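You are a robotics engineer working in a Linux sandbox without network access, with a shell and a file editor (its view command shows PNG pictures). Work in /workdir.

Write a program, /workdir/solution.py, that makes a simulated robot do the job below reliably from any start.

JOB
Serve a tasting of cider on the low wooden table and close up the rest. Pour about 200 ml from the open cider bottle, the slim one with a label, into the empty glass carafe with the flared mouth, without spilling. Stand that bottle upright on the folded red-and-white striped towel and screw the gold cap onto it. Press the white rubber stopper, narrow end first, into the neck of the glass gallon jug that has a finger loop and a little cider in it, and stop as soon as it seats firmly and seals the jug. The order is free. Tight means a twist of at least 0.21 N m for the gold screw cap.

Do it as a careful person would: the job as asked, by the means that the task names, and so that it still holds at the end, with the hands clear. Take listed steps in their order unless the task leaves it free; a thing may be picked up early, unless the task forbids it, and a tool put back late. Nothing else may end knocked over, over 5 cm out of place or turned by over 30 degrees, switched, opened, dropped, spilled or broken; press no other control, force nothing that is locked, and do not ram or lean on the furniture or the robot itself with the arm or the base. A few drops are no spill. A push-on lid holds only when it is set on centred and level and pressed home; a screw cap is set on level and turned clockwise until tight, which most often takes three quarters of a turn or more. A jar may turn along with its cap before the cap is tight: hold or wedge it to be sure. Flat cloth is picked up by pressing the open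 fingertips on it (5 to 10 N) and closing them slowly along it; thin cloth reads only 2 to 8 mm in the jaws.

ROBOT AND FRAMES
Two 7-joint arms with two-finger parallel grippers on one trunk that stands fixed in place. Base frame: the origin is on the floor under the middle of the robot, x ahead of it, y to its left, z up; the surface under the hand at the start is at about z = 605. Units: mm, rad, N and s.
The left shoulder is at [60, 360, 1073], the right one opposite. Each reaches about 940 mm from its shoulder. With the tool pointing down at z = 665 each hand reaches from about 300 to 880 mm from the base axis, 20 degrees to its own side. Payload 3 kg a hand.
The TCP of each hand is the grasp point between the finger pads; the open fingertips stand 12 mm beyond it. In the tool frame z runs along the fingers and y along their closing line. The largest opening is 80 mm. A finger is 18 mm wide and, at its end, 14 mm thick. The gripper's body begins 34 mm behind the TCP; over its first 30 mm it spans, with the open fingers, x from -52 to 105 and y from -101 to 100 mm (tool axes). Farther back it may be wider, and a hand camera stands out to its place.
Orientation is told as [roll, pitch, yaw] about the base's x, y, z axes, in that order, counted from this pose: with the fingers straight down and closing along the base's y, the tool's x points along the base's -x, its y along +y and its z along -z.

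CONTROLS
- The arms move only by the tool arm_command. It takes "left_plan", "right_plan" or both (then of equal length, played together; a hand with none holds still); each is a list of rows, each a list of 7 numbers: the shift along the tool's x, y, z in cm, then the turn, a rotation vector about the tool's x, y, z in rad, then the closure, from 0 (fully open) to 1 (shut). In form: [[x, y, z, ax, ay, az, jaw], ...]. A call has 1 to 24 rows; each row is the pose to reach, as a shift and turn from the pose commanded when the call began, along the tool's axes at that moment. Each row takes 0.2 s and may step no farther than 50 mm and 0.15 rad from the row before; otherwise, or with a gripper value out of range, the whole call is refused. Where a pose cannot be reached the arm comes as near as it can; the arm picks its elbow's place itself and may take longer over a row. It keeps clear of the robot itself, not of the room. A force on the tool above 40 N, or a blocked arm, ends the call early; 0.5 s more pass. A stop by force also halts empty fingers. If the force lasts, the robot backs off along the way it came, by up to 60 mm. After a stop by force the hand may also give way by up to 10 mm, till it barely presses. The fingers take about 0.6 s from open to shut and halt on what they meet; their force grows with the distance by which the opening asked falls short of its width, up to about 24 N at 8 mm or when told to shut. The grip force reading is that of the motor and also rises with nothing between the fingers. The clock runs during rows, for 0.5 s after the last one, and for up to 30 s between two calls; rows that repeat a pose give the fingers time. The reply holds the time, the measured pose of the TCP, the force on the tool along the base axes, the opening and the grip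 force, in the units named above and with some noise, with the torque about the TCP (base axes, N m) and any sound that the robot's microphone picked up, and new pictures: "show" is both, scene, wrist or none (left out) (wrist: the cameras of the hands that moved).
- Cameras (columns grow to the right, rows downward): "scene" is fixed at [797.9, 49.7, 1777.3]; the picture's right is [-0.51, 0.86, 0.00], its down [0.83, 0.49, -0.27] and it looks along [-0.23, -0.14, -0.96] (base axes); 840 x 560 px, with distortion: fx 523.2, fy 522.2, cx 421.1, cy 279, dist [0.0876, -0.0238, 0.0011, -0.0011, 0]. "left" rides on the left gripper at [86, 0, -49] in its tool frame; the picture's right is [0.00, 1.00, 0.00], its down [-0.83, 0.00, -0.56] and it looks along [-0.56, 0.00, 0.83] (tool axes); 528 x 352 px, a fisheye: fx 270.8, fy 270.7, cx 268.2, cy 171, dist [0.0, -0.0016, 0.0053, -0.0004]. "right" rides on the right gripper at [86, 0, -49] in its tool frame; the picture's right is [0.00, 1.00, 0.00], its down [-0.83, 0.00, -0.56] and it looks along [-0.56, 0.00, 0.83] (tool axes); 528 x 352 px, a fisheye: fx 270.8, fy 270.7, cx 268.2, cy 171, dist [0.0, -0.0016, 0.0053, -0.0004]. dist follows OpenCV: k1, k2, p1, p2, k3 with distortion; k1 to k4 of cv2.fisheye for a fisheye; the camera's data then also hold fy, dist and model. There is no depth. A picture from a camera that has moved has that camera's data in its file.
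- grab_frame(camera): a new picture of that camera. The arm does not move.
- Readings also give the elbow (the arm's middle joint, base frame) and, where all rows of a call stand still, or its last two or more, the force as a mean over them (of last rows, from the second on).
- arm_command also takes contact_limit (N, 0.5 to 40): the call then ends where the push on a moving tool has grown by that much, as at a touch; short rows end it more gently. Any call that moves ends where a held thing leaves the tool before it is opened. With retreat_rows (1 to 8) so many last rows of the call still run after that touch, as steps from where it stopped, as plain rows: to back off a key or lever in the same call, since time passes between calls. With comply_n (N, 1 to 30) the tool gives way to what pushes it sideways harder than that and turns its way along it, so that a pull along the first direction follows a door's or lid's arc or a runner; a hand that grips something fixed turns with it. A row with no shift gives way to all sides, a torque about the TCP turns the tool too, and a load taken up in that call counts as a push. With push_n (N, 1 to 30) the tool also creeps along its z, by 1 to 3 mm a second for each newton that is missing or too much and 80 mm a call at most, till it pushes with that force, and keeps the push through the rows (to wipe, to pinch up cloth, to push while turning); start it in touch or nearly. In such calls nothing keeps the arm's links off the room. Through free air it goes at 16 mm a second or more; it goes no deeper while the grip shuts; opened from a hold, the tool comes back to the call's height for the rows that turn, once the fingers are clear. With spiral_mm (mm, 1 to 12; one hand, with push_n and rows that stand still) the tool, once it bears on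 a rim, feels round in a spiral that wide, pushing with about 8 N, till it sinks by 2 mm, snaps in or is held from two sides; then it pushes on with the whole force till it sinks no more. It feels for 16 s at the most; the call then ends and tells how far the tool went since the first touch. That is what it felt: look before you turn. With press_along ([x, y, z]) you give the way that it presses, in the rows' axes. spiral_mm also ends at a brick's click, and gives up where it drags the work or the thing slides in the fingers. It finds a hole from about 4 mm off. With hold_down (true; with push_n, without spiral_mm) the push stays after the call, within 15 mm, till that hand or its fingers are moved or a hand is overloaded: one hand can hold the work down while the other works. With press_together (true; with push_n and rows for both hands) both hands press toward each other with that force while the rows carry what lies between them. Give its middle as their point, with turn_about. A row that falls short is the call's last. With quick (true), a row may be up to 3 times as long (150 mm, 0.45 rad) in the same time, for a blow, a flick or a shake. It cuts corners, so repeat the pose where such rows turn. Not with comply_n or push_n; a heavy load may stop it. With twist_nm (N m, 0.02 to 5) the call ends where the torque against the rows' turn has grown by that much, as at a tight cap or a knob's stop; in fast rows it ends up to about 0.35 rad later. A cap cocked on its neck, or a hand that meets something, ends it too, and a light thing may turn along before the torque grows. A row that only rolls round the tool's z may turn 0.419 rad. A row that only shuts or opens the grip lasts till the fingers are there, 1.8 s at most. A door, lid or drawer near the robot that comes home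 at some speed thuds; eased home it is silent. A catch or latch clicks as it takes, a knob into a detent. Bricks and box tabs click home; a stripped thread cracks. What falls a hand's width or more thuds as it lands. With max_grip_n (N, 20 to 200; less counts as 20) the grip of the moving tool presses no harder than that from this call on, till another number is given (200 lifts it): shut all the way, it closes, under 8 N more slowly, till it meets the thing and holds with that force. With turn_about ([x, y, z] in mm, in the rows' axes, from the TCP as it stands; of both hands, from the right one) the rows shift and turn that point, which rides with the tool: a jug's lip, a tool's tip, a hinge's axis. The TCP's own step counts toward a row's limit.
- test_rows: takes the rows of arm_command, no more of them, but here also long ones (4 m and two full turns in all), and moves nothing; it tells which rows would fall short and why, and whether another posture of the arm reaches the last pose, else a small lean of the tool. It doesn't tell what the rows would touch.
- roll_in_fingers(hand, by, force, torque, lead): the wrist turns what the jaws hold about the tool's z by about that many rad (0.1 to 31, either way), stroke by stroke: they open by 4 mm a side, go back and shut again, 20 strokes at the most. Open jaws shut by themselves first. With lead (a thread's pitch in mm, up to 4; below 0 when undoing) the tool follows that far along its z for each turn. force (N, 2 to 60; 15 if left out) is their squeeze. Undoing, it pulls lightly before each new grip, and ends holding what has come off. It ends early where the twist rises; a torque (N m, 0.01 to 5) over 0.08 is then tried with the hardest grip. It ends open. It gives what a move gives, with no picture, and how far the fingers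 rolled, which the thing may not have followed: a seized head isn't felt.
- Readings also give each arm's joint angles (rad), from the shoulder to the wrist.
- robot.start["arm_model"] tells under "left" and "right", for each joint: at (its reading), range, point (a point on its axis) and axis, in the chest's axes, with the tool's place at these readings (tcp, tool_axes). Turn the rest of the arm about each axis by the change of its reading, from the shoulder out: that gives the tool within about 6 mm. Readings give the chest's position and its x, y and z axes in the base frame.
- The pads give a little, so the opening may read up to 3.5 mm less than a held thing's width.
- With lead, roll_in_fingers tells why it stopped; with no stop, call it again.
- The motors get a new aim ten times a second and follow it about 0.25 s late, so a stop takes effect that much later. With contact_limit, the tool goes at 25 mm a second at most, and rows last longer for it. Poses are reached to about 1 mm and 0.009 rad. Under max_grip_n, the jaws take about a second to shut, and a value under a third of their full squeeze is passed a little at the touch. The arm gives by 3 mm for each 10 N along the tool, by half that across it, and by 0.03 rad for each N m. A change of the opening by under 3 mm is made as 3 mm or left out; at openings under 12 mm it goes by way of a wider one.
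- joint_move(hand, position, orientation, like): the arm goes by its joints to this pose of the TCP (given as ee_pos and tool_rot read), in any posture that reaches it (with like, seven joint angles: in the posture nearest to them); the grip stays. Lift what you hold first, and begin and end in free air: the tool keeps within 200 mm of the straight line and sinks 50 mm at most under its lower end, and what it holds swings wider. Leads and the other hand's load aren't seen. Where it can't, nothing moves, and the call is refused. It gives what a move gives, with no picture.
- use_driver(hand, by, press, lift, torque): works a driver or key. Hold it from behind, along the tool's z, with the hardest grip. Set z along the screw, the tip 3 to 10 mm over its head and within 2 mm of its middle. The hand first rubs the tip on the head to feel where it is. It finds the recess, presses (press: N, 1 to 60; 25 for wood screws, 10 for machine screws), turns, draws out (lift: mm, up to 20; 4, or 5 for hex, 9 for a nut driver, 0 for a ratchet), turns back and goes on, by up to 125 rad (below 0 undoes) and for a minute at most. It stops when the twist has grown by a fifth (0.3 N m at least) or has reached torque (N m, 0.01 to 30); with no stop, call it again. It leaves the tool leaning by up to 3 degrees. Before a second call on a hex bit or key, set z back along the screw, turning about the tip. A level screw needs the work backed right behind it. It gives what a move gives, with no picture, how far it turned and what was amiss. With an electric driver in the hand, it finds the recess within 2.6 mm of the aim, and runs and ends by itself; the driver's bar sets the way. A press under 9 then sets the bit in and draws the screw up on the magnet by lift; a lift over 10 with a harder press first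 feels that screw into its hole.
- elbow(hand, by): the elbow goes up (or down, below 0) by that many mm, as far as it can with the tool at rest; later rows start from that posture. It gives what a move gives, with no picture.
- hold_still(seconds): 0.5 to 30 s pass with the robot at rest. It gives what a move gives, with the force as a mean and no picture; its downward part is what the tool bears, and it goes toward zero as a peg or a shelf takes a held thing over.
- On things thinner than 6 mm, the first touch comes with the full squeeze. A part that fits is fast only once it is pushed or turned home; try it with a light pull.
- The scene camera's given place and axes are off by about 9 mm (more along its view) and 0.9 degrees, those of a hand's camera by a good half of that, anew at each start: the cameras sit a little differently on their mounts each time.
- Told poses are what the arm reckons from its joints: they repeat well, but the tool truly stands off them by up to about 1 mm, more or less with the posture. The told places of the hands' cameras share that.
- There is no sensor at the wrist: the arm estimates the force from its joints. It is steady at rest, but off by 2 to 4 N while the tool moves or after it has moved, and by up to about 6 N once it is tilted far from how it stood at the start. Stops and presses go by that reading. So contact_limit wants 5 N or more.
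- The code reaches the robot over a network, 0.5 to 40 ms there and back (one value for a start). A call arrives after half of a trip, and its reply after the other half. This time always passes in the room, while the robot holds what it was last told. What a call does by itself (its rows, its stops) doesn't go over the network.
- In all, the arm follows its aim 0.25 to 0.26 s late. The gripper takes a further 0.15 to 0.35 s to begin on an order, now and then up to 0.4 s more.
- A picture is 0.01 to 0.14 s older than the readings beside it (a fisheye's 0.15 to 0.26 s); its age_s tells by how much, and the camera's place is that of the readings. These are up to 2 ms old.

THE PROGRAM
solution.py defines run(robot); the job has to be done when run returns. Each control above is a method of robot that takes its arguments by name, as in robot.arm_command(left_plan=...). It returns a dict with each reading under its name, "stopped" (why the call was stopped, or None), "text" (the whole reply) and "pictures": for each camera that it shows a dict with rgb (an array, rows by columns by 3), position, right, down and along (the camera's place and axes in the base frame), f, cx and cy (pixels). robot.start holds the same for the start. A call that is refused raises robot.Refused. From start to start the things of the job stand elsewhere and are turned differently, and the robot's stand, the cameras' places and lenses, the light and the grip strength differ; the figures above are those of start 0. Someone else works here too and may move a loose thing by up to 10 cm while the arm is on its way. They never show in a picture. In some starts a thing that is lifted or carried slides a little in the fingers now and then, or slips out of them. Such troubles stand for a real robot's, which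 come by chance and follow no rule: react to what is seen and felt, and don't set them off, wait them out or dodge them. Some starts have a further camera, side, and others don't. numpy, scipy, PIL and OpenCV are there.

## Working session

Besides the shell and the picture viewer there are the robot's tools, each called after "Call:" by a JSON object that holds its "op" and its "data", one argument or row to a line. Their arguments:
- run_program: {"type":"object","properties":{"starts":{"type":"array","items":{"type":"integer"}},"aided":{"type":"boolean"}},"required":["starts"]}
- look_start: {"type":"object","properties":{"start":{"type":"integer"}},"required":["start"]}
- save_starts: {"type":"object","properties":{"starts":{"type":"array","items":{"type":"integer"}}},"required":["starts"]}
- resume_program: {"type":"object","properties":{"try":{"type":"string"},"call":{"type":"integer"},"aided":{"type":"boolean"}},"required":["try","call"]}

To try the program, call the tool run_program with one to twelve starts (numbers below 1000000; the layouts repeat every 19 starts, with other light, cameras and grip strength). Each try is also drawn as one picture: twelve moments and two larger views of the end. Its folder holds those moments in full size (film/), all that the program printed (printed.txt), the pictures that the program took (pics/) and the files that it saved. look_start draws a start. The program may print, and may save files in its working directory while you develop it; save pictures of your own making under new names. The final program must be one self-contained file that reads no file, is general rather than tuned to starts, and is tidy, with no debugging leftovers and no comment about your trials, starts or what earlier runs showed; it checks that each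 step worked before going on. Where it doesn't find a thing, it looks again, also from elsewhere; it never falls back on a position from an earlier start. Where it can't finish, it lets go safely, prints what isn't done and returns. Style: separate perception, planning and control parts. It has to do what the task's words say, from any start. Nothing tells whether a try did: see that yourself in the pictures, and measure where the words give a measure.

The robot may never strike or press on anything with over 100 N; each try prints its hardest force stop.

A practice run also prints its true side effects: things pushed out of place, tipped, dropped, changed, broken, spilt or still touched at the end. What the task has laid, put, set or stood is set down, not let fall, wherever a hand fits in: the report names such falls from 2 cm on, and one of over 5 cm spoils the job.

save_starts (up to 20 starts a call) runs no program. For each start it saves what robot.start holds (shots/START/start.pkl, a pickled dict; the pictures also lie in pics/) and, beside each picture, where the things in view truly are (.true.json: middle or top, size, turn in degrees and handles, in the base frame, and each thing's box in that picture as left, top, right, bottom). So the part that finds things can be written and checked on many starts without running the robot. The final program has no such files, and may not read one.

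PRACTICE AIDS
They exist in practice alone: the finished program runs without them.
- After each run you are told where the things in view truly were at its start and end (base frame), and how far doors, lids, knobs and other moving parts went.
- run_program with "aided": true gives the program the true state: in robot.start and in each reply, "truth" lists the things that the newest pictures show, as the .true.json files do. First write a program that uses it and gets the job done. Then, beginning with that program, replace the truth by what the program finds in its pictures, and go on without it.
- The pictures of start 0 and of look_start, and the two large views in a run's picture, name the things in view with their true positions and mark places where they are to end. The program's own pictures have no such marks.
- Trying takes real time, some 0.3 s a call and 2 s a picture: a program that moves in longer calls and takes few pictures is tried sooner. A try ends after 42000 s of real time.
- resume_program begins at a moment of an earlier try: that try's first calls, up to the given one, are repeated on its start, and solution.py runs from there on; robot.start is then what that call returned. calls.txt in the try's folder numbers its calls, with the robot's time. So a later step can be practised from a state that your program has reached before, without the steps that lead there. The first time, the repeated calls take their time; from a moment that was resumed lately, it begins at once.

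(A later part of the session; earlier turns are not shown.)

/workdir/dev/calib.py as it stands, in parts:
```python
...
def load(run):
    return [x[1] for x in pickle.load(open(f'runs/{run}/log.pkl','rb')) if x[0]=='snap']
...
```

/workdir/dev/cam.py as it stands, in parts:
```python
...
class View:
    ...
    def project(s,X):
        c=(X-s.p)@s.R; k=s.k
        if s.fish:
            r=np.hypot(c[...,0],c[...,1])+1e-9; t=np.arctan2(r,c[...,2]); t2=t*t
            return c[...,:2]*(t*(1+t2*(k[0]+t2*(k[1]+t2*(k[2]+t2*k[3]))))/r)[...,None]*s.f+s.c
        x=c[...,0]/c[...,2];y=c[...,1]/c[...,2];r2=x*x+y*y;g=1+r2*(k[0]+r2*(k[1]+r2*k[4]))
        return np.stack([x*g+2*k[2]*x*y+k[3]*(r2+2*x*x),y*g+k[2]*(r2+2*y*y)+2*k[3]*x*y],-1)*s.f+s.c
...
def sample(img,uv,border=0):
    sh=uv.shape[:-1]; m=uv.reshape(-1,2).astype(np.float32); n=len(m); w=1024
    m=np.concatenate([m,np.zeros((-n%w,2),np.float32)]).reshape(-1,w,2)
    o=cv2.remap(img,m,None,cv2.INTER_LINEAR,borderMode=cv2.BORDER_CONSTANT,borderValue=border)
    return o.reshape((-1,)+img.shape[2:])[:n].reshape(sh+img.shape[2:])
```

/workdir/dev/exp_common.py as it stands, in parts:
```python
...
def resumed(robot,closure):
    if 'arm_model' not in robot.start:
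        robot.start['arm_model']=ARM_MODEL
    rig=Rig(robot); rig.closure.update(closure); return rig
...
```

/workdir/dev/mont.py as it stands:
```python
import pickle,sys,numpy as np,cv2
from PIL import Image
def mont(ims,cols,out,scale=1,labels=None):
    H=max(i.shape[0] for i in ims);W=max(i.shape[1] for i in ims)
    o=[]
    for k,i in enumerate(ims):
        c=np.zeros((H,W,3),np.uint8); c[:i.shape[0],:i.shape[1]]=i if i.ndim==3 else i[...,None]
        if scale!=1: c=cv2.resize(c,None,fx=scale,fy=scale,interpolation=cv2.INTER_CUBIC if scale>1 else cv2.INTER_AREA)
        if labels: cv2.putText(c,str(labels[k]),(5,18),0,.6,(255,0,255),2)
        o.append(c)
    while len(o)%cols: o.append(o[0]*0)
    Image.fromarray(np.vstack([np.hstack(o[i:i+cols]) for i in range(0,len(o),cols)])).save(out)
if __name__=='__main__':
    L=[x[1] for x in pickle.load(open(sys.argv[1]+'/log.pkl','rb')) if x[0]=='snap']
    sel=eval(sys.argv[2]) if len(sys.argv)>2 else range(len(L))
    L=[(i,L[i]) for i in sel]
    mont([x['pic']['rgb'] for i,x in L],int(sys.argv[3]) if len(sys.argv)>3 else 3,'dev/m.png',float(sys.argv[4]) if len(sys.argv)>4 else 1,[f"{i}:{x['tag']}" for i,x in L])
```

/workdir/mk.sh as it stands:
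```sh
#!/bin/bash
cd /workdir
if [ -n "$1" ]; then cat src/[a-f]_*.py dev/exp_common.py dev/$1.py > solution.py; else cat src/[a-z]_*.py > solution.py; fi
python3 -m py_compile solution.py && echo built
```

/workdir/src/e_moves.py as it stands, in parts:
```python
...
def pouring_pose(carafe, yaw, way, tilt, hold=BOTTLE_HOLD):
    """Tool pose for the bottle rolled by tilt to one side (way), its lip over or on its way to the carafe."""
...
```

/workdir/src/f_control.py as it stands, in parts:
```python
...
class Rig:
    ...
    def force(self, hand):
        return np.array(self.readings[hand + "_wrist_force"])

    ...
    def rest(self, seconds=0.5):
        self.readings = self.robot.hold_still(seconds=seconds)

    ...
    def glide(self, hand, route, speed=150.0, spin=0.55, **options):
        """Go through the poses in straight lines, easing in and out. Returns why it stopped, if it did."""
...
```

Call:
{"op": "resume_program", "data": {
  "try": "010_start16",
  "call": 72,
  "aided": true
}}

```text
start 16: the program ran to its end; ended at 97 s after 82 calls; force stops 0; side effects: cider is still touched; picture: runs/012_start16/film.png
truly, at the start (base frame, mm): dry cider bottle middle [573.0, 240.0, 745.0], turned 146.0 degrees; carafe middle [566.0, -33.0, 730.0], turned -166.0 degrees; folded tea towel middle [754.0, 259.0, 613.0], turned -105.0 degrees; gallon jug with bung middle [656.0, -215.0, 757.0], turned 163.0 degrees
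truly, at the end (base frame, mm): dry cider bottle middle [445.0, -12.0, 805.0], turned 157.0 degrees; carafe middle [566.0, -33.0, 730.0], turned -166.0 degrees; folded tea towel middle [754.0, 259.0, 613.0], turned -105.0 degrees; gallon jug with bung middle [656.0, -215.0, 757.0], turned 163.0 degrees; gold screw cap middle [450.0, 30.0, 613.0], turned -90.0 degrees; rubber bung middle [430.0, -130.0, 622.0], turned -90.0 degrees
lbow', 'right_ee_pos', 'right_tool_rot', 'right_wrist_force', 'right_ft_torque', 'right_grip_width', 'right_grip_force', 'right_joint angles', 'right_elbow', "left joints allow a turn about the tool's z of", 'chest position', 'chest axes', 'truth', 'pictures', 'arm_model']
81 60.3 80.78 [ -0.6   0.  -10.1] [ 0.24 -0.23  0.05] [] 
81 61.0 80.78 [  0.1   0.4 -10.5] [ 0.25 -0.21  0.  ] [] 
82 62.0 82.04 [  0.3  -0.7 -10.8] [ 0.18 -0.32 -0.23] [] 
82 62.7 82.09 [  0.3   0.6 -10.1] [ 0.3  -0.34 -0.19] [] 
82 63.4 82.09 [-0.4  0.6 -9.8] [ 0.32 -0.41 -0.09] [] 
83 64.1 82.78 [ -0.1   1.1 -10. ] [ 0.33 -0.34  0.01] [] 
83 64.8 83.3 [ -0.4   0.7 -10.7] [ 0.25 -0.32  0.11] [] 
83 65.6 82.9 [ 0.   0.4 -9.9] [ 0.26 -0.37  0.03] [] 
83 66.3 83.01 [ 0.6 -0.4 -8.7] [ 0.24 -0.32 -0.07] [] 
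84 67.0 84.1 [ -1.    0.3 -10.7] [ 0.11 -0.2   0.04] [] 
84 67.7 84.1 [  0.    0.4 -10.2] [ 0.13 -0.32  0.01] [] 
84 68.5 83.81 [  0.4  -1.  -10.4] [ 0.06 -0.24 -0.2 ] [] 
84 69.2 83.81 [  0.4   0.  -10. ] [ 0.13 -0.32 -0.18] [] 
84 69.9 83.93 [-0.9 -0.4 -9.2] [ 0.18 -0.28  0.01] [] 
84 70.6 83.98 [ 0.   0.9 -9.8] [ 0.13 -0.18 -0.11] [] 
85 71.3 85.13 [  1.1   0.1 -10.9] [ 0.16 -0.17 -0.1 ] [] 
85 72.1 85.07 [  0.1   0.6 -10.3] [ 0.21 -0.23 -0.07] [] 
85 72.8 85.3 [ 0.5 -0.3 -9.2] [ 0.27 -0.25 -0.09] [] 
85 73.5 84.56 [ 0.2  1.4 -9.4] [ 0.25 -0.27 -0.13] [] 
85 74.2 85.19 [-0.5 -0.3 -9.7] [ 0.16 -0.28 -0.09] [] 
85 74.9 84.9 [  0.    0.5 -10.3] [ 0.08 -0.1  -0.13] [] 
85 75.7 85.02 [-0.4  0.1 -9.8] [ 0.13 -0.05 -0.03] [] 
85 76.4 85.02 [-0.1 -0.5 -9.3] [ 0.21 -0.11 -0.06] [] 
86 77.1 86.22 [ 0.9  0.5 -9.2] [ 0.25 -0.15 -0.15] [] 
86 77.8 85.93 [ 0.5  0.8 -9.1] [ 0.26 -0.23 -0.14] [] 
86 78.5 85.99 [ 1.5  0.2 -9.3] [ 0.3  -0.2  -0.17] [] 
86 79.2 86.1 [  1.2  -0.5 -10.3] [ 0.35 -0.11 -0.17] [] 
86 80.0 85.82 [ 0.7 -0.4 -9.5] [ 0.36 -0.18 -0.16] [] 
86 80.7 85.87 [  0.2  -0.3 -10.4] [ 0.17 -0.12 -0.03] [] 
86 81.4 86.1 [ 0.5 -0.3 -9.2] [ 0.14 -0.23 -0.03] [] 
86 82.2 86.22 [ 0.3 -0.3 -7.8] [ 0.18 -0.19 -0.1 ] [] 
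87 82.9 86.91 [ 0.   0.4 -9. ] [ 0.1  -0.23 -0.14] [] 
87 83.7 86.96 [-0.3  1.  -9.3] [-0.02 -0.24 -0.05] [] 
87 84.4 86.96 [ 0.1  0.5 -8.3] [ 0.2  -0.24 -0.12] [] 
87 85.1 87.19 [ 1.3 -1.  -9.1] [ 0.07 -0.3  -0.25] [] 
87 85.8 86.91 [ 2.3 -1.  -7.6] [ 0.18 -0.31 -0.37] [] 
87 86.5 87.02 [-0.2 -1.5 -8.6] [ 0.23 -0.31 -0.04] [] 
87 87.3 86.79 [ 0.   0.5 -8.6] [ 0.24 -0.39  0.01] [] 
87 88.0 87.02 [ 0.4 -0.4 -8.7] [ 0.24 -0.28 -0.15] [] 
w 72.2 [ 0.8  0.7 -8.2] [ 0.19 -0.15 -0.14]
```

```bash
cd /workdir && python3 - <<'E'
import pickle,sys,numpy as np
sys.path.insert(0,'dev')
from mont import mont
L=[x[1] for x in pickle.load(open('runs/012_start16/log.pkl','rb')) if x[0]=='snap']
sel=[1,4,8,11,14,18,22,26,30,34,38,39]
mont([L[i]['pic']['rgb'][100:352,210:370][::-1,::-1] for i in sel],6,'dev/m.png',2,[L[i]['tag']+f' {i}' for i in sel])
E
```

```text
(no output)
```

View /workdir/dev/m.png

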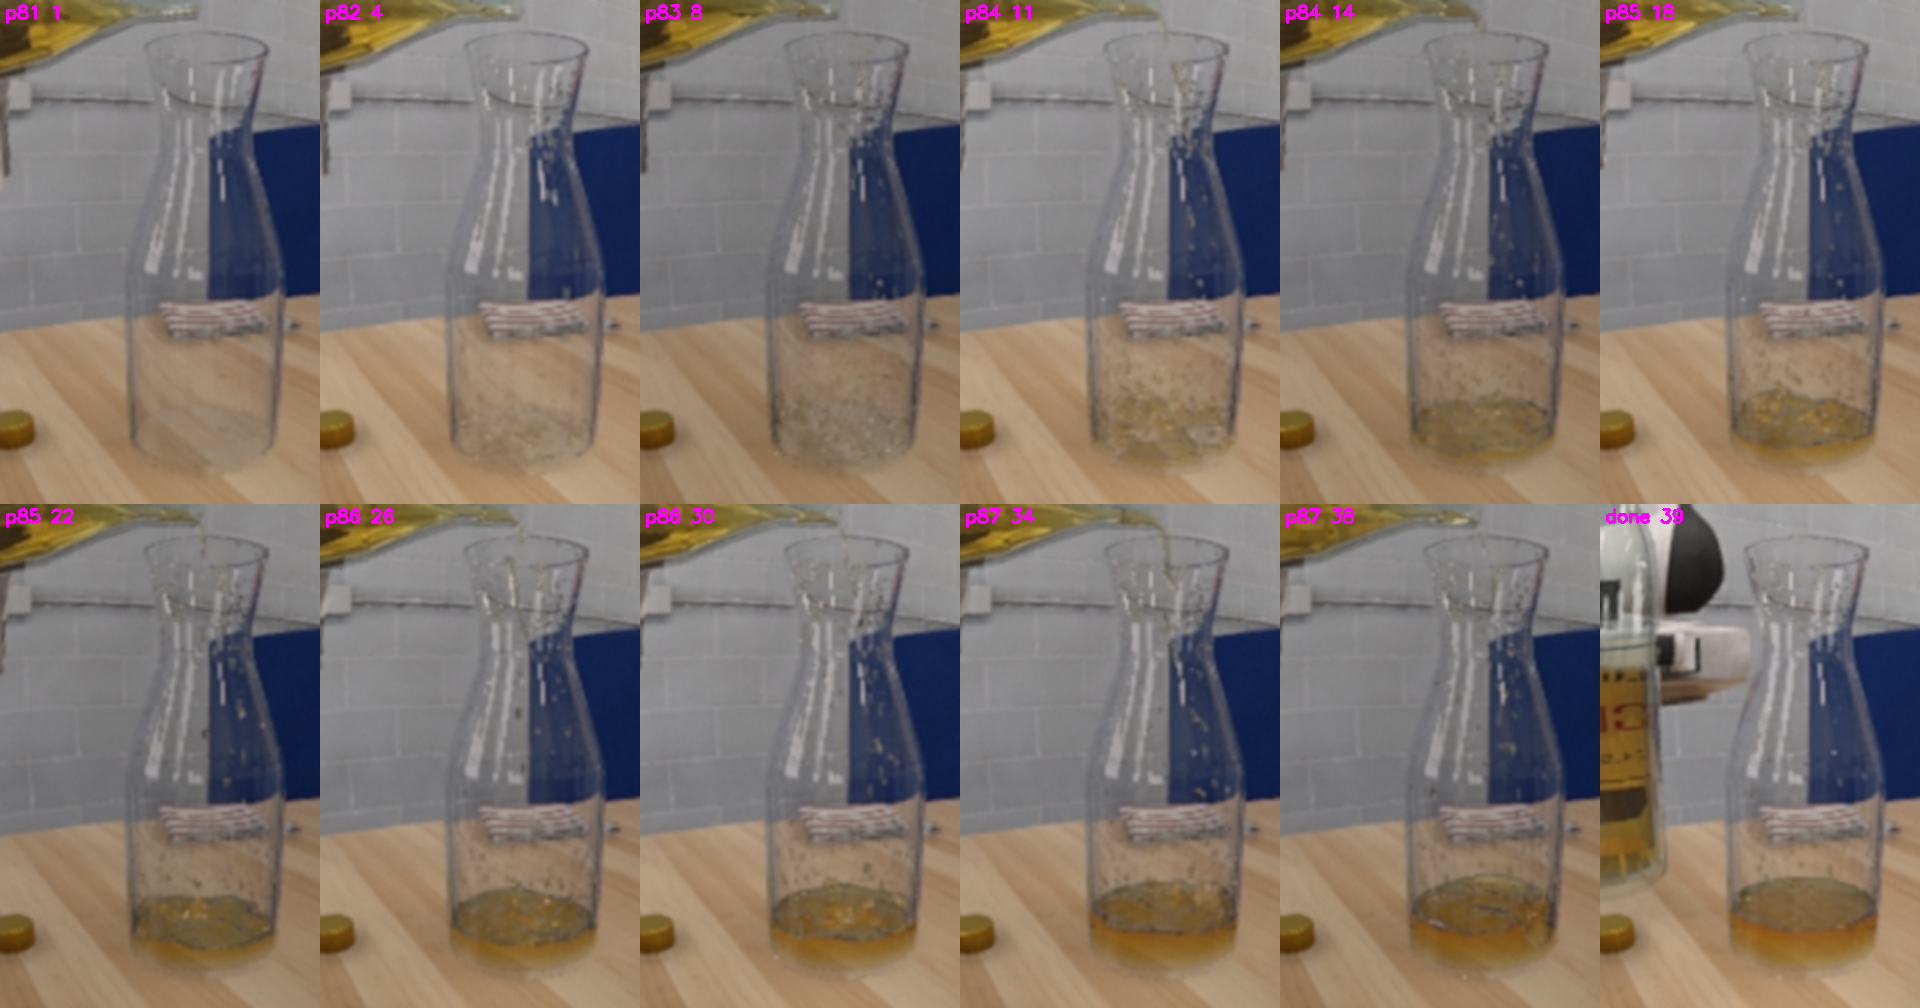

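```bash
cd /workdir && cat dev/cam.py dev/fing.py dev/det.py dev/calib.py dev/t7.py dev/t11.py
```

```text
import numpy as np, cv2
from base import *
class View:
    def __init__(s,pic,mount=np.zeros(6)):
        s.pic=pic; s.rgb=pic['rgb']; s.f=np.array([pic['f'],pic['fy']]); s.c=np.array([pic['cx'],pic['cy']]); s.k=np.array(pic['dist']); s.fish=pic['model']=='fisheye'
        s.R0=Rot.from_matrix(np.c_[pic['right'],pic['down'],pic['along']]).as_matrix(); s.p0=np.array(pic['position'],float); s.set(mount)
    def set(s,m):
        s.p=s.p0+s.R0@m[:3]; s.R=s.R0@rot(m[3:]); return s
    def project(s,X):
        c=(X-s.p)@s.R; k=s.k
        if s.fish:
            r=np.hypot(c[...,0],c[...,1])+1e-9; t=np.arctan2(r,c[...,2]); t2=t*t
            return c[...,:2]*(t*(1+t2*(k[0]+t2*(k[1]+t2*(k[2]+t2*k[3]))))/r)[...,None]*s.f+s.c
        x=c[...,0]/c[...,2];y=c[...,1]/c[...,2];r2=x*x+y*y;g=1+r2*(k[0]+r2*(k[1]+r2*k[4]))
        return np.stack([x*g+2*k[2]*x*y+k[3]*(r2+2*x*x),y*g+k[2]*(r2+2*y*y)+2*k[3]*x*y],-1)*s.f+s.c
    def ray(s,uv):
        n=(np.asarray(uv,float)-s.c)/s.f; k=s.k
        if s.fish:
            d=np.hypot(n[...,0],n[...,1])+1e-9; t=d
            for _ in range(6): t2=t*t; t=d/(1+t2*(k[0]+t2*(k[1]+t2*(k[2]+t2*k[3]))))
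            c=np.concatenate([n*(np.sin(t)/d)[...,None],np.cos(t)[...,None]],-1)
        else:
            u=cv2.undistortPoints(n.reshape(-1,1,2),np.eye(3),k).reshape(n.shape); c=np.concatenate([u,np.ones(u.shape[:-1]+(1,))],-1); c/=np.linalg.norm(c,axis=-1,keepdims=True)
        return c@s.R.T
    def hit(s,uv,z):
        d=s.ray(uv); return s.p+d*((z-s.p[2])/d[...,2])[...,None]
def sample(img,uv,border=0):
    sh=uv.shape[:-1]; m=uv.reshape(-1,2).astype(np.float32); n=len(m); w=1024
    m=np.concatenate([m,np.zeros((-n%w,2),np.float32)]).reshape(-1,w,2)
    o=cv2.remap(img,m,None,cv2.INTER_LINEAR,borderMode=cv2.BORDER_CONSTANT,borderValue=border)
    return o.reshape((-1,)+img.shape[2:])[:n].reshape(sh+img.shape[2:])
from calib import *
from scipy.optimize import minimize,least_squares
from mont import mont
np.set_printoptions(precision=2,suppress=True,linewidth=200)
CP=np.array([85.8,0,-47.6]); CR=Rot.from_matrix(np.array([[0,1,0],[-.8262,0,-.5634],[-.5634,0,.8262]]).T).as_matrix()
def toolview(pic,m): return View(dict(pic,position=CP,right=CR[:,0],down=CR[:,1],along=CR[:,2]),m)
def white(V): return np.mean([v.rgb.min(2).astype(np.float32)**.5 for v in V],0)
def edgepts(E,n=12):
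    t=np.linspace(.12,.88,n)[:,None]; P=[];D=[]
    for sg in(1,-1):
        for a,b in E:
            a=a*[1,sg,1];b=b*[1,sg,1]; P.append(a+(b-a)*t); D.append(np.tile(unit(b-a)*sg,(n,1)))
    return np.vstack(P),np.vstack(D)
def grads(img,s):
    g=cv2.GaussianBlur(img,(0,0),s); gy,gx=np.gradient(g); return np.dstack([gx,gy])
def normals(v,P,D):
    uv=v.project(P); t=v.project(P+D*.1)-uv; t/=np.linalg.norm(t,axis=-1,keepdims=True); return uv,np.stack([-t[...,1],t[...,0]],-1)
from scipy.ndimage import map_coordinates
def smp(G,uv): return np.stack([map_coordinates(G[...,k],[uv[...,1],uv[...,0]],order=1,mode='constant') for k in(0,1)],-1)
def fit(V,E):
    P,D=edgepts(E); img=white(V); v=toolview(V[0].pic,np.zeros(6)); sc=np.array([1,1,1,.003,.003,.003])
    def cost(x,G):
        uv,n=normals(v.set(pivot(x*sc)),P,D); r=(smp(G,uv)*n).sum(1)
        return -np.mean(np.sign(r)*np.sqrt(np.abs(r)+.05))+2e-4*(x[3:]@x[3:])
    G=grads(img,3); g=np.arange(-12,13,1.5)
    x=min((np.array([a,b,c,0,0,0]) for a in g for b in g for c in(-6,0,6)),key=lambda x:cost(x,G))
    for s in(2,.9):
        G=grads(img,s); x=minimize(cost,x,args=(G,),method='Powell',options=dict(xtol=1e-2,ftol=1e-5)).x
    return pivot(x*sc)
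PIV=CR.T@(-CP)
def pivot(x): return np.r_[x[:3]+PIV-rot(x[3:])@PIV,x[3:]]
def tilt(V,m,verbose=False):
    G=plane(4.).reshape(-1,3); imgs=[];oks=[]
    for v in V:
        g=np.log(v.rgb.astype(np.float32).mean(2)+8); k=cv2.erode((wood(v.rgb)&(clear_mask(g.shape)>0)).astype(np.uint8),np.ones((11,11),np.uint8))
        b=cv2.GaussianBlur(g,(0,0),1.2)-cv2.GaussianBlur(g,(0,0),4); imgs.append(b/b[k>0].std()); oks.append(sample(k,v.set(m).project(G))>0)
    oks=np.array(oks); keep=oks.sum(0)>=2; G=G[keep]; oks=oks[:,keep]
    def full(x):
        R=rot([x[0]/1e3,x[1]/1e3,0]); return np.r_[PIV+R@(m[:3]-PIV),rotvec(R@rot(m[3:]))]
    def cost(x):
        I=np.array([np.clip(sample(b,v.set(full(x)).project(G)),-2,2) for v,b in zip(V,imgs)])*oks
        return -(I.sum(0)**2-(I*I).sum(0)).sum()/(oks.sum(0)*(oks.sum(0)-1)).sum()
    g=np.arange(-16,17,4.); x=min((np.array([a,b]) for a in g for b in g),key=cost)
    r=minimize(cost,x,method='Nelder-Mead',options=dict(initial_simplex=x+np.array([[0,0],[2,0],[0,2]]),xatol=.1,fatol=1))
    return full(r.x),r.x,r.fun
def survey(s,h): return [View(x['pic']) for x in load(RUNS[s]) if x['cam']==h and x['tag'].startswith('sv')]
if __name__=='__main__':
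    V=survey(2,'left'); v=toolview(V[0].pic,np.array([-5.5,-3.4,-1.8,-.003,.004,.002]))
    def back(px,py,x):
        d=v.ray([80+px/4-.4,232+py/4-.4]); return v.p+d*(x-v.p[0])/d[0]
    E=np.array([[back(305,115,9),back(267,240,9)],[back(272,250,9),back(331,332,-9)],[back(308,113,9),back(402,122,9)],[back(214,232,9),back(258,115,9)],[back(50,368,10.5),back(205,236,10.5)],[back(331,335,-10.5),back(232,448,-10.5)],[back(15,470,10.5),back(48,370,10.5)]])
    E[2]=E[2][::-1]; print(E.reshape(-1,6))
    data={(s,h):survey(s,h) for s in range(19) for h in('left','right')}
    for it in range(3):
        obs=[];M={}
        for k,V in data.items():
            m=fit(V,E); m,x,c=tilt(V,m); M[k]=m
            if it==2: print(k,m*[1,1,1,1e3,1e3,1e3],x,round(c,2))
            v=toolview(V[0].pic,m); P,D=edgepts(E); uv,n=normals(v,P,D); o=np.arange(-3,3.01,.1)
            r=(smp(grads(white(V),.9),uv[:,None]+n[:,None]*o[:,None])*n[:,None]).sum(-1)
            obs.append((v,uv+n*o[r.argmax(1)][:,None],n,r.max(1)))
        print('strength',np.mean([o[3] for o in obs],0).reshape(2,-1,12).mean((0,2)))
        def res(e):
            P,D=edgepts(e.reshape(E.shape)); return np.r_[np.concatenate([((v.project(P)-u)*n).sum(1) for v,u,n,w in obs]),(e-E.ravel())*.7]
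        print('before',np.std(res(E.ravel())))
        E=least_squares(res,E.ravel(),loss='soft_l1',f_scale=.3).x.reshape(E.shape); r=res(E.ravel())[:-E.size].reshape(38,2,-1,12)
        print(E.reshape(-1,6),np.std(r,axis=(0,1,3)),r.mean((0,3)))
        A=np.array(list(M.values()))*[1,1,1,1e3,1e3,1e3]; print(A.mean(0),A.std(0),flush=True)
    pickle.dump((E,M),open('dev/fing.pkl','wb'))
from t8 import *
class Shape:
    def __init__(s,profile,rings,dz=10):
        s.profile=np.array(profile,float); s.rings=rings
        z,r=s.profile.T; s.z=np.arange(z[0]+dz/2,z[-1],dz); s.r=np.interp(s.z,z,r); s.sl=(np.interp(s.z+2,z,r)-np.interp(s.z-2,z,r))/4
    def outline(s,xy,eye,z0=605.):
        d=eye[:2]-xy; D=np.linalg.norm(d,axis=1)[:,None]+1e-6; az=np.arctan2(d[:,1],d[:,0])[:,None]
        c=(s.r-s.sl*(s.z+z0-eye[2]))/D; off=np.arccos(np.clip(c,-1,1))
        X=[];N=[];W=[]
        for sg in(1,-1):
            a=az+sg*off; ca,sa=np.cos(a),np.sin(a)
            X.append(np.stack([xy[:,:1]+s.r*ca,xy[:,1:]+s.r*sa,z0+s.z+0*a],-1)); N.append(np.stack([ca,sa,-s.sl+0*a],-1)); W.append(np.sqrt(np.maximum(1-c*c,0)))
        for z,r,n in s.rings:
            a=az+(np.arange(n)+.5)*2*np.pi/n; ca,sa=np.cos(a),np.sin(a); x=np.stack([xy[:,:1]+r*ca,xy[:,1:]+r*sa,z0+z+0*a],-1)
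            X.append(x); N.append(np.cross(np.stack([-sa,ca,0*a],-1),x-eye)); W.append(1+0*a)
        N=np.concatenate(N,1); return np.concatenate(X,1),N/np.linalg.norm(N,axis=-1,keepdims=True),np.concatenate(W,1)
SH=dict(
 bottle=Shape([(3,37),(170,37),(182,34.5),(200,29),(220,21),(240,15),(250,14),(280,14)],[(280,13,12),(2,36,16)]),
 carafe=Shape([(3,48),(115,48),(140,41),(160,33),(180,27),(195,26.5),(210,28),(250,36.5)],[(250,36,32),(2,47,16)]),
 jug=Shape([(3,78),(175,78),(200,69),(230,45),(255,25),(270,20.5),(305,20.5)],[(305,19,12),(4,75,24),(42,74,24)]),
 carboy=Shape([(10,140),(350,140),(400,110),(440,40),(500,35)],[(5,135,32),(500,30,12)],20))
def edgemap(v,s1=.8,s2=1.):
    f=np.sqrt(v.rgb.astype(np.float32)); f=cv2.GaussianBlur(f,(0,0),s1)
    gx=cv2.Sobel(f,-1,1,0)/8; gy=cv2.Sobel(f,-1,0,1)/8
    T=np.dstack([(gx*gx-gy*gy).sum(2),(2*gx*gy).sum(2),(gx*gx+gy*gy).sum(2)]); T=cv2.GaussianBlur(T,(0,0),.7)
    k=clear_mask(f.shape); e=T[...,:2]/(T[...,2:]+6*np.median(T[...,2]))*k[...,None]
    return cv2.GaussianBlur(e,(0,0),s2) if s2 else e
def score(V,Es,sh,xy,per=False):
    tot=0;wt=0
    for v,e in zip(V,Es):
        X,N,W=sh.outline(xy,v.p); uv=v.project(X); n=v.project(X+N)-uv; n2=(n*n).sum(-1)+1e-9
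        g=sample(e,uv); r=(g[...,0]*(n[...,0]**2-n[...,1]**2)+2*g[...,1]*n[...,0]*n[...,1])/n2
        tot=tot+(r*W); wt=wt+W
    return (tot,wt) if per else tot.sum(1)/wt.sum(1)
def grid(c,h,st):
    g=np.arange(-h,h+1e-6,st); return (np.stack(np.meshgrid(g,g,indexing='ij'),-1).reshape(-1,2)+c)
def views(s): return [View(x['pic'],M[s,x['cam']]) for x in load(RUNS[s]) if x['tag'].startswith('sv')]
if __name__=='__main__':
    out={}
    for s in range(19):
        V=views(s); T=truth(s); Ec=[edgemap(v,.8,1.5) for v in V]; Ef=[edgemap(v,.7,0) for v in V]; t=time.time(); line=f'{s:2d}'
        for name,sh in SH.items():
            G=plane(7.,(300,1080,-480,380))[...,:2].reshape(-1,2).astype(float); sc=score(V,Ec,sh,G); p=G[sc.argmax()]
            second=sc[np.linalg.norm(G-p,axis=1)>40].max()
            for h,st in((7,1),(1,.25)): g=grid(p,h,st); f=score(V,Ef,sh,g); p=g[f.argmax()]
            line+=f' | {name[:3]} {np.round(p-T.get(name,0),1)} {sc.max():.2f}/{second:.2f} {f.max():.2f}'; out[s,name]=p
        print(line,round(time.time()-t),flush=True)
    pickle.dump(out,open('dev/det.pkl','wb'))
import sys; sys.path.insert(0,'dev')
from cam import *
TABLE=605.
def plane(step,box=(250,1100,-520,420)):
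    x,y=np.meshgrid(np.arange(box[0],box[1],step),np.arange(box[2],box[3],step),indexing='ij')
    return np.stack([x,y,np.full(x.shape,TABLE)],-1).astype(np.float32)
def clear_mask(shape):
    m=np.zeros(shape[:2],np.uint8); m[3:-3,3:-3]=1
    H,W=shape[:2]
    for pts in ([(0,290),(60,305),(110,235),(175,240),(178,312),(125,330),(130,352),(0,352)],[(528,290),(470,305),(418,235),(350,240),(347,312),(400,330),(395,352),(528,352)]):
        cv2.fillPoly(m,[np.array(pts,np.int32)],0)
    yy,xx=np.mgrid[:H,:W]; m[np.hypot(xx-W/2,yy-H/2)>282]=0
    return m
def wood(rgb):
    f=cv2.GaussianBlur(rgb.astype(np.float32),(0,0),1.2)+4
    rg=np.log(f[...,0]/f[...,1]); rb=np.log(f[...,0]/f[...,2])
    ok=(rb>.2)&(rb<.9)&(rg>.03)&(rg<.33)
    return ok
def calibrate(views,verbose=False,sched=(3,3,2,2,1.2,1.2,1.2,1.2,1.2)):
    G=plane(2.)
    masks=[cv2.erode((wood(v.rgb)&(clear_mask(v.rgb.shape)>0)).astype(np.uint8),np.ones((5,5),np.uint8)).astype(np.float32) for v in views]
    greys=[np.log(v.rgb.astype(np.float32).mean(2)+8) for v in views]
    m=np.zeros(6); scale=np.array([4,4,4,.007,.007,.007])
    for sig in sched:
        I=[];Wt=[];Gr=[];D=[]
        for v,g,k in zip(views,greys,masks):
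            v.set(m); uv=v.project(G); w=(sample(k,uv)>.99).astype(np.float32); a=sample(g,uv)
            def blur(s): return cv2.GaussianBlur(a*w,(0,0),s)/(cv2.GaussianBlur(w,(0,0),s)+1e-6)
            b=blur(sig)-blur(sig*4); gx,gy=np.gradient(b,2.)
            w=w*(cv2.GaussianBlur(w,(0,0),sig*2)>.93)
            b,gx,gy,w=[t[::2,::2].ravel() for t in(b,gx,gy,w)]
            d=G[::2,::2].reshape(-1,3)-v.p
            sh=[]
            for ax in(0,1):
                n=np.zeros_like(d); n[:,ax]=1; n[:,2]=-d[:,ax]/d[:,2]; sh.append(-np.c_[n@v.R,np.cross(d,n)@v.R])
            s=np.sqrt((w*b*b).sum()/w.sum())
            I.append(b/s);Wt.append(w);Gr.append(np.c_[gx,gy]/s);D.append(np.stack(sh,1))
        H=np.zeros((6,6));g=np.zeros(6);n=0;e=0
        for a in range(len(views)):
            for b in range(a):
                ok=Wt[a]*Wt[b]>0; r=(I[a]-I[b])[ok]; dd=(D[a]-D[b])[ok]
                ja,jb=[np.einsum('ni,nij->nj',Gr[k][ok],dd) for k in(a,b)]
                s=1.48*np.median(np.abs(r))+1e-6; u=(r/s/2)**2; w=1/(1+u)**2/s**2/20
                H+=ja.T@(jb*(w*.6)[:,None]); g+=(ja+jb).T@(w*r)/2; n+=ok.sum(); e+=s*ok.sum()
        H=(H+H.T)/2
        m=m-np.linalg.solve(H+np.diag(1/scale**2),g+m/scale**2)
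        if verbose: print(sig,np.round(m*[1,1,1,1e3,1e3,1e3],2),n,round(e/n,3))
    for v in views: v.set(m)
    return m,np.sqrt(np.diag(np.linalg.inv(H)))
def load(run):
    return [x[1] for x in pickle.load(open(f'runs/{run}/log.pkl','rb')) if x[0]=='snap']
RUNS={s:(f'004_start{s}' if s in(2,4) else f'005_start{s}' if s<14 else f'006_start{s}') for s in range(19)}
if __name__=='__main__':
    np.set_printoptions(precision=2,suppress=True,linewidth=200)
    for run in sys.argv[1:]:
        L=load(run)
        for h in('left','right'):
            t=time.time()
            V=[View(x['pic']) for x in L if x['cam']==h and x['tag'].startswith('sv')]
            m,sd=calibrate(V,run==sys.argv[1] and h=='left'); print(run,h,m*[1,1,1,1e3,1e3,1e3],sd*[1,1,1,1e3,1e3,1e3],round(time.time()-t,1))
from fing import *
E,M=pickle.load(open('dev/fing.pkl','rb'))
res=[]
for k,m in M.items():
    V=survey(*k)
    G=plane(3.).reshape(-1,3); imgs=[];oks=[]
    for v in V:
        g=np.log(v.rgb.astype(np.float32).mean(2)+8); kk=cv2.erode((wood(v.rgb)&(clear_mask(g.shape)>0)).astype(np.uint8),np.ones((11,11),np.uint8))
        b=cv2.GaussianBlur(g,(0,0),1.)-cv2.GaussianBlur(g,(0,0),3); sd=1.48*np.median(abs(b[kk>0])); imgs.append(np.dstack([np.tanh(b/sd/1.5)*kk,kk])); oks.append(sample(kk,v.set(m).project(G))>0)
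    oks=np.array(oks); keep=oks.sum(0)>=2; G=G[keep]
    def cost(x):
        R=rot([x[3]/1e3,x[4]/1e3,0]); mm=np.r_[PIV+R@(m[:3]-PIV)+x[:3],rotvec(R@rot(m[3:]))]
        S=np.array([sample(b,v.set(mm).project(G)) for v,b in zip(V,imgs)]); I=S[...,0];W=S[...,1]
        return -(I.sum(0)**2-(I*I).sum(0)).sum()/(I*I*(W.sum(0)-W)).sum()
    r=minimize(cost,np.zeros(5),method='Nelder-Mead',options=dict(initial_simplex=np.vstack([np.zeros(5),np.diag([1,1,2,2,2])]),xatol=.05,fatol=1)); res.append(np.r_[r.x,r.fun])
res=np.array(res); print(res[0::2].mean(0),res[0::2].std(0)); print(res[1::2].mean(0),res[1::2].std(0))
from det import *
ims=[]
for s in(0,2,6,9,11,13):
    V=views(s); G=plane(2.5,(280,1000,-300,400)); G[...,2]=625
    I=np.array([np.where(sample(clear_mask(v.rgb.shape),v.project(G))[...,None]>0,sample(v.rgb,v.project(G)).astype(np.float32)/np.median(v.rgb[wood(v.rgb)],0),np.nan) for v in V])
    ims.append(np.clip(np.nan_to_num(np.nanmedian(I,0))*128,0,255).astype(np.uint8))
mont(ims,3,'dev/m.png',1.5)
```

```bash
cd /workdir && cat > dev/t13.py <<'E'
import pickle,sys,numpy as np,cv2
sys.path.insert(0,'dev')
from mont import mont
from cam import View
L=[x[1] for x in pickle.load(open('runs/012_start16/log.pkl','rb')) if x[0]=='snap']
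L0=[x[1] for x in pickle.load(open('runs/010_start16/log.pkl','rb')) if x[0]=='snap']
M=pickle.load(open('dev/fing.pkl','rb'))[1]
print(M[(16,'right')] if (16,'right') in M else list(M)[:3])
print({k:v for k,v in L[39]['pic'].items() if k!='rgb'})
E
python3 dev/t13.py
```

```text
[-4.68178605e+00 -2.40453343e+00  5.55025760e+00  6.53213670e-03
  9.92780030e-03  4.43737235e-03]
{'position': array([ 399.1, -322.8,  767.8]), 'right': array([-8.665e-01,  4.991e-01, -4.000e-04]), 'down': array([0.1478, 0.2574, 0.955 ]), 'along': array([ 0.4767,  0.8274, -0.2968]), 'f': 270.8, 'cx': 268.2, 'cy': 171.0, 'fy': 270.7, 'dist': array([ 0.    , -0.0016,  0.0053, -0.0004]), 'model': 'fisheye', 'age_s': 0.217}
```

```bash
cd /workdir && cat > dev/t13.py <<'E'
import pickle,sys,numpy as np,cv2
sys.path.insert(0,'dev')
from mont import mont
from cam import View,sample
L=[x[1] for x in pickle.load(open('runs/012_start16/log.pkl','rb')) if x[0]=='snap']
L0=[x[1] for x in pickle.load(open('runs/010_start16/log.pkl','rb')) if x[0]=='snap']
M=pickle.load(open('dev/fing.pkl','rb'))[1]
def unwrap(v,C,r,z0,z1,k=8):
    az=np.arctan2(*(v.p[:2]-C)[::-1]); u=np.arange(-55,55,1/k); z=np.arange(z1,z0,-1/k)
    a=az+np.arcsin(np.clip(u/r,-1,1)); ex=u-np.clip(u,-r,r)
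    X=np.stack(np.broadcast_arrays(C[0]+r*np.cos(a)[None]-np.sin(az)*ex,C[1]+r*np.sin(a)[None]+np.cos(az)*ex,605+z[:,None]),-1)
    im=sample(v.rgb,v.project(X))
    return im
def ticks(im,z0,z1,k=8):
    im=im.copy()
    for z in range(z0//5*5+5,z1,5):
        y=int((z1-z)*k); cv2.line(im,(0,y),(25,y),(0,0,255),1); cv2.putText(im,str(z),(28,y+4),0,.4,(0,0,255)); cv2.line(im,(im.shape[1]//2-4,y),(im.shape[1]//2+4,y),(0,0,255),1)
    for u in(-48,-45,45,48,-37,-34,34,37): cv2.line(im,(int((u+55)*k),0),(int((u+55)*k),15),(0,0,255),1)
    return im
if __name__=='__main__':
    C=np.array([566,-33.])
    a=unwrap(View(L0[5]['pic'],M[16,'right']),C,46,-15,70); b=unwrap(View(L[39]['pic'],M[16,'right']),C,46,-15,70)
    d=np.clip(128+200*np.log((b+4.)/(a+4.)),0,255).astype(np.uint8)
    B=np.array([445,-12.])
    e=unwrap(View(L0[30]['pic'],M[16,'right']),B,35,50,230,4);f=unwrap(View(L[39]['pic'],M[16,'right']),B,35,50,230,4)
    mont([ticks(a,-15,70),ticks(b,-15,70),ticks(d,-15,70),np.hstack([ticks(e,-10,170,4),ticks(f,-10,170,4)])],2,'dev/m.png')
E
python3 dev/t13.py
```

```text
(no output)
```

View /workdir/dev/m.png

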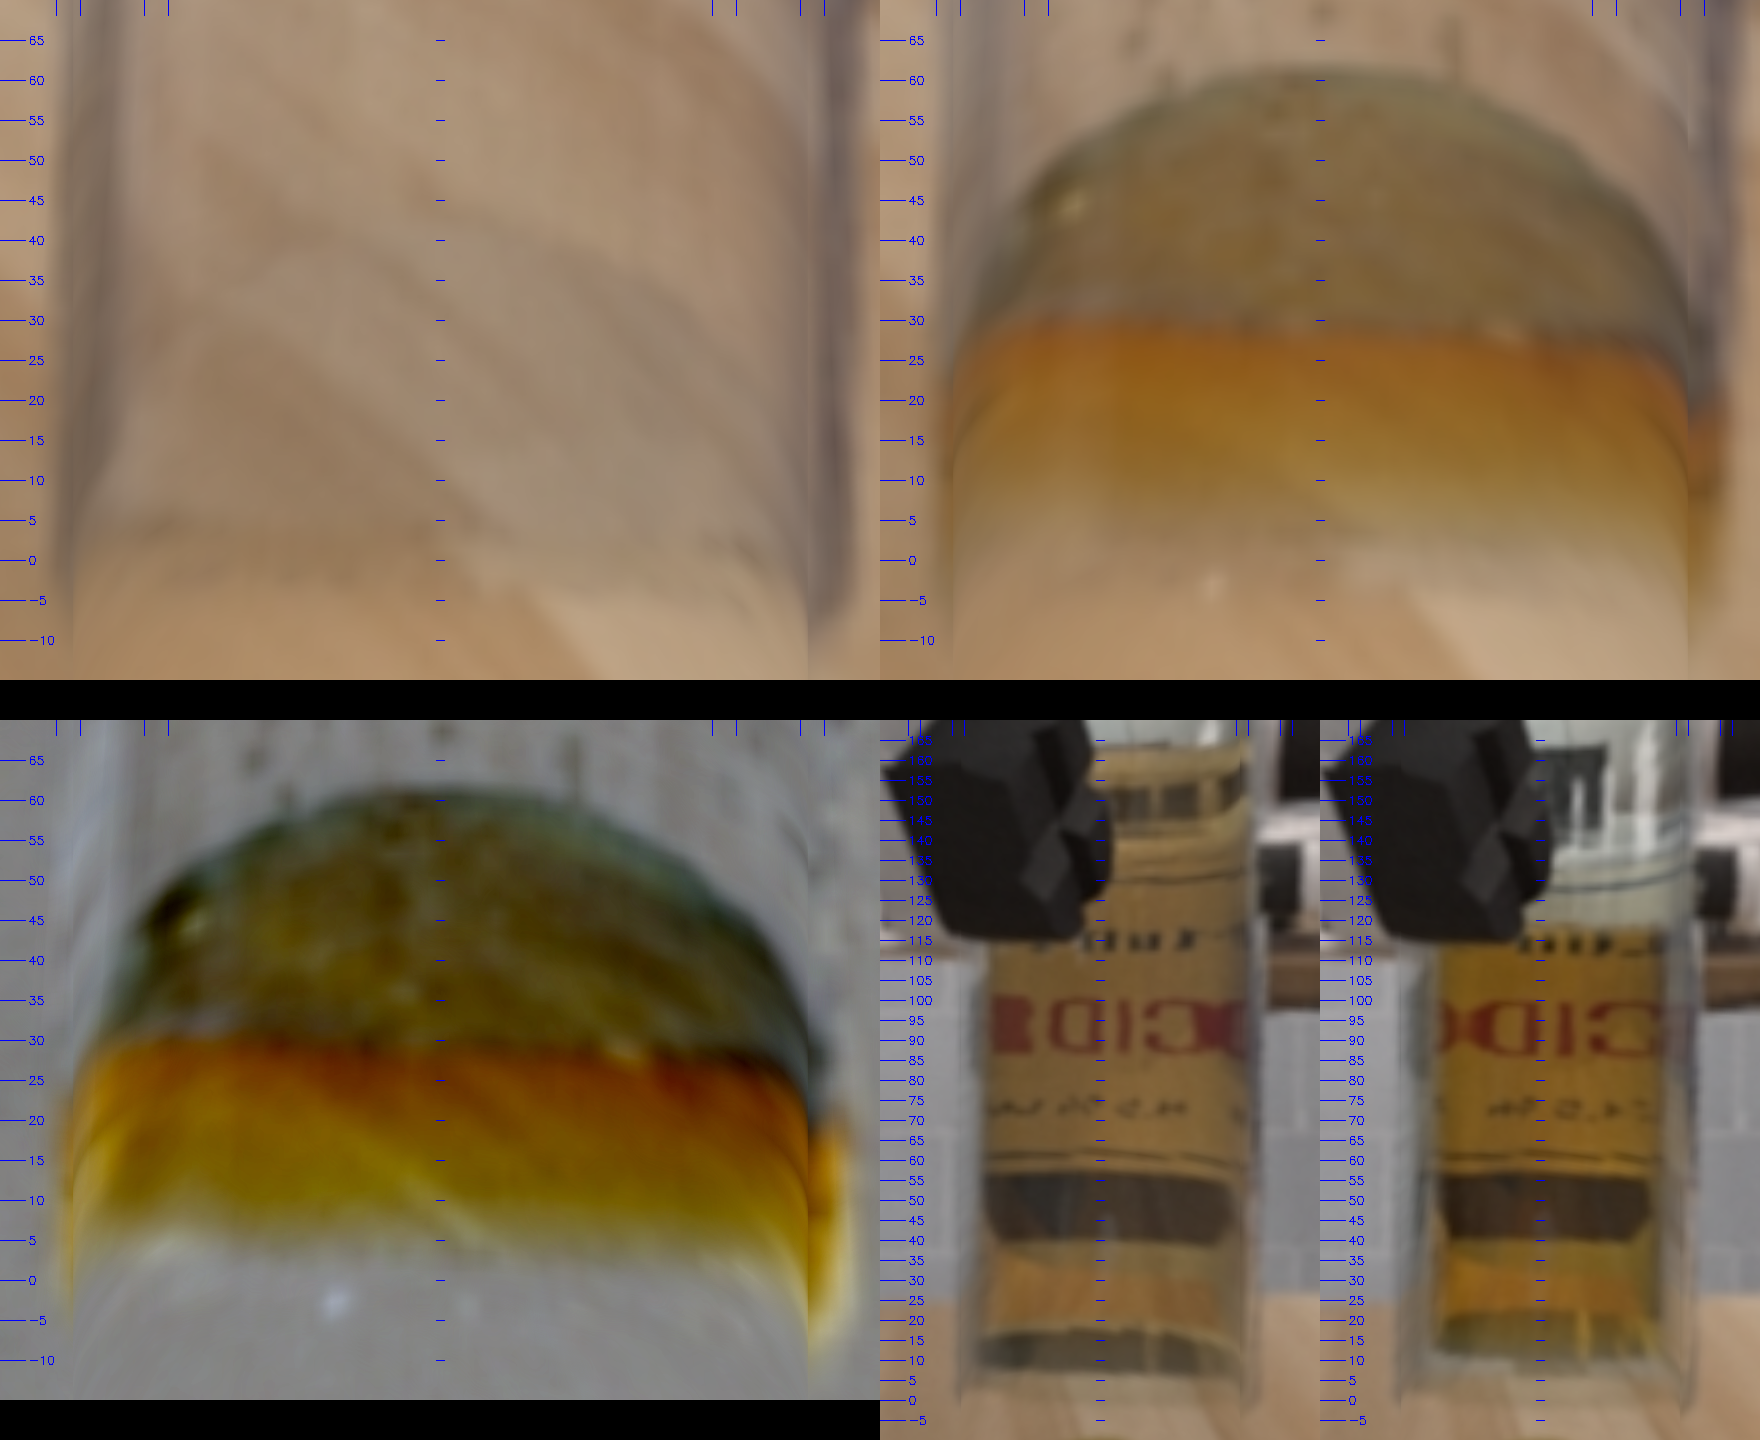

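```bash
cd /workdir && tail -4 runs/012_start16/calls.txt; cat > dev/exp3.py <<'E'
def go(robot):
    rig=resumed(robot,{'left':1.0}); A=np.array
    C=A([566,-33.]); yaw=np.radians(-100); way=-1.
    p,R=pouring_pose(C,yaw,way,0); F=[]
    for k in range(12):
        d=A([0,0,15.])*(-1)**k+A([0,10.,0])*(k%3-1)
        rig.glide('left',[(p+d,R)],speed=40); rig.glide('left',[(p,R)],speed=40); rig.rest(4); F.append(rig.force('left')); print(F[-1])
    print(np.mean(F,0),np.std(F,0))
E
./mk.sh exp3
```

```text
151 91.5 s arm_command
152 94.9 s arm_command
153 97.4 s hold_still
154 97.4 s grab_frame
built
```

Call:
{"op": "resume_program", "data": {
  "try": "010_start16",
  "call": 76
}}

```text
start 16: the program ran to its end; ended at 152 s after 36 calls; force stops 0; side effects: cider is still touched; picture: runs/013_start16/film.png
truly, at the start (base frame, mm): dry cider bottle middle [573.0, 240.0, 745.0], turned 146.0 degrees; carafe middle [566.0, -33.0, 730.0], turned -166.0 degrees; folded tea towel middle [754.0, 259.0, 613.0], turned -105.0 degrees; gallon jug with bung middle [656.0, -215.0, 757.0], turned 163.0 degrees
truly, at the end (base frame, mm): dry cider bottle middle [446.0, -12.0, 805.0], turned 157.0 degrees; carafe middle [566.0, -33.0, 730.0], turned -166.0 degrees; folded tea towel middle [754.0, 259.0, 613.0], turned -105.0 degrees; gallon jug with bung middle [656.0, -215.0, 757.0], turned 163.0 degrees; gold screw cap middle [450.0, 30.0, 613.0], turned -90.0 degrees; rubber bung middle [430.0, -130.0, 622.0], turned -90.0 degrees
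[-0.7 -0.2 -9. ]
[  0.1  -0.1 -10.8]
[  0.6   1.  -10.1]
[ -0.8   1.  -10.7]
[ 0.4 -0.5 -9.5]
[  0.    0.5 -11.7]
[ -0.2   0.4 -10. ]
[  0.4  -0.4 -10.8]
[ -0.1  -0.6 -10.2]
[ 0.5 -0.8 -9.3]
[  0.7  -0.1 -10. ]
[  0.6   0.1 -10.5]
[  0.12   0.03 -10.22] [0.48 0.57 0.72]
```

Call:
{"op": "resume_program", "data": {
  "try": "012_start16",
  "call": 153
}}

```text
start 16: the program ran to its end; ended at 183 s after 36 calls; force stops 0; side effects: cider is still touched; picture: runs/014_start16/film.png
truly, at the start (base frame, mm): dry cider bottle middle [573.0, 240.0, 745.0], turned 146.0 degrees; carafe middle [566.0, -33.0, 730.0], turned -166.0 degrees; folded tea towel middle [754.0, 259.0, 613.0], turned -105.0 degrees; gallon jug with bung middle [656.0, -215.0, 757.0], turned 163.0 degrees
truly, at the end (base frame, mm): dry cider bottle middle [446.0, -12.0, 805.0], turned 157.0 degrees; carafe middle [566.0, -33.0, 730.0], turned -166.0 degrees; folded tea towel middle [754.0, 259.0, 613.0], turned -105.0 degrees; gallon jug with bung middle [656.0, -215.0, 757.0], turned 163.0 degrees; gold screw cap middle [450.0, 30.0, 613.0], turned -90.0 degrees; rubber bung middle [430.0, -130.0, 622.0], turned -90.0 degrees
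[ 0.4 -1.2 -8.8]
[-0.6  0.7 -9.6]
[ 0.6 -0.2 -8.7]
[-0.5  0.9 -8.5]
[ 1.2  0.1 -8.7]
[ 0.9 -0.5 -9.3]
[ 0.7 -0.1 -7.8]
[-0.5  0.1 -9.2]
[ 0.7 -0.5 -8.1]
[ 0.7  0.1 -9.5]
[-0.1  0.3 -8.4]
[ 1.2  1.7 -8.9]
[ 0.39  0.12 -8.79] [0.63 0.72 0.53]
```

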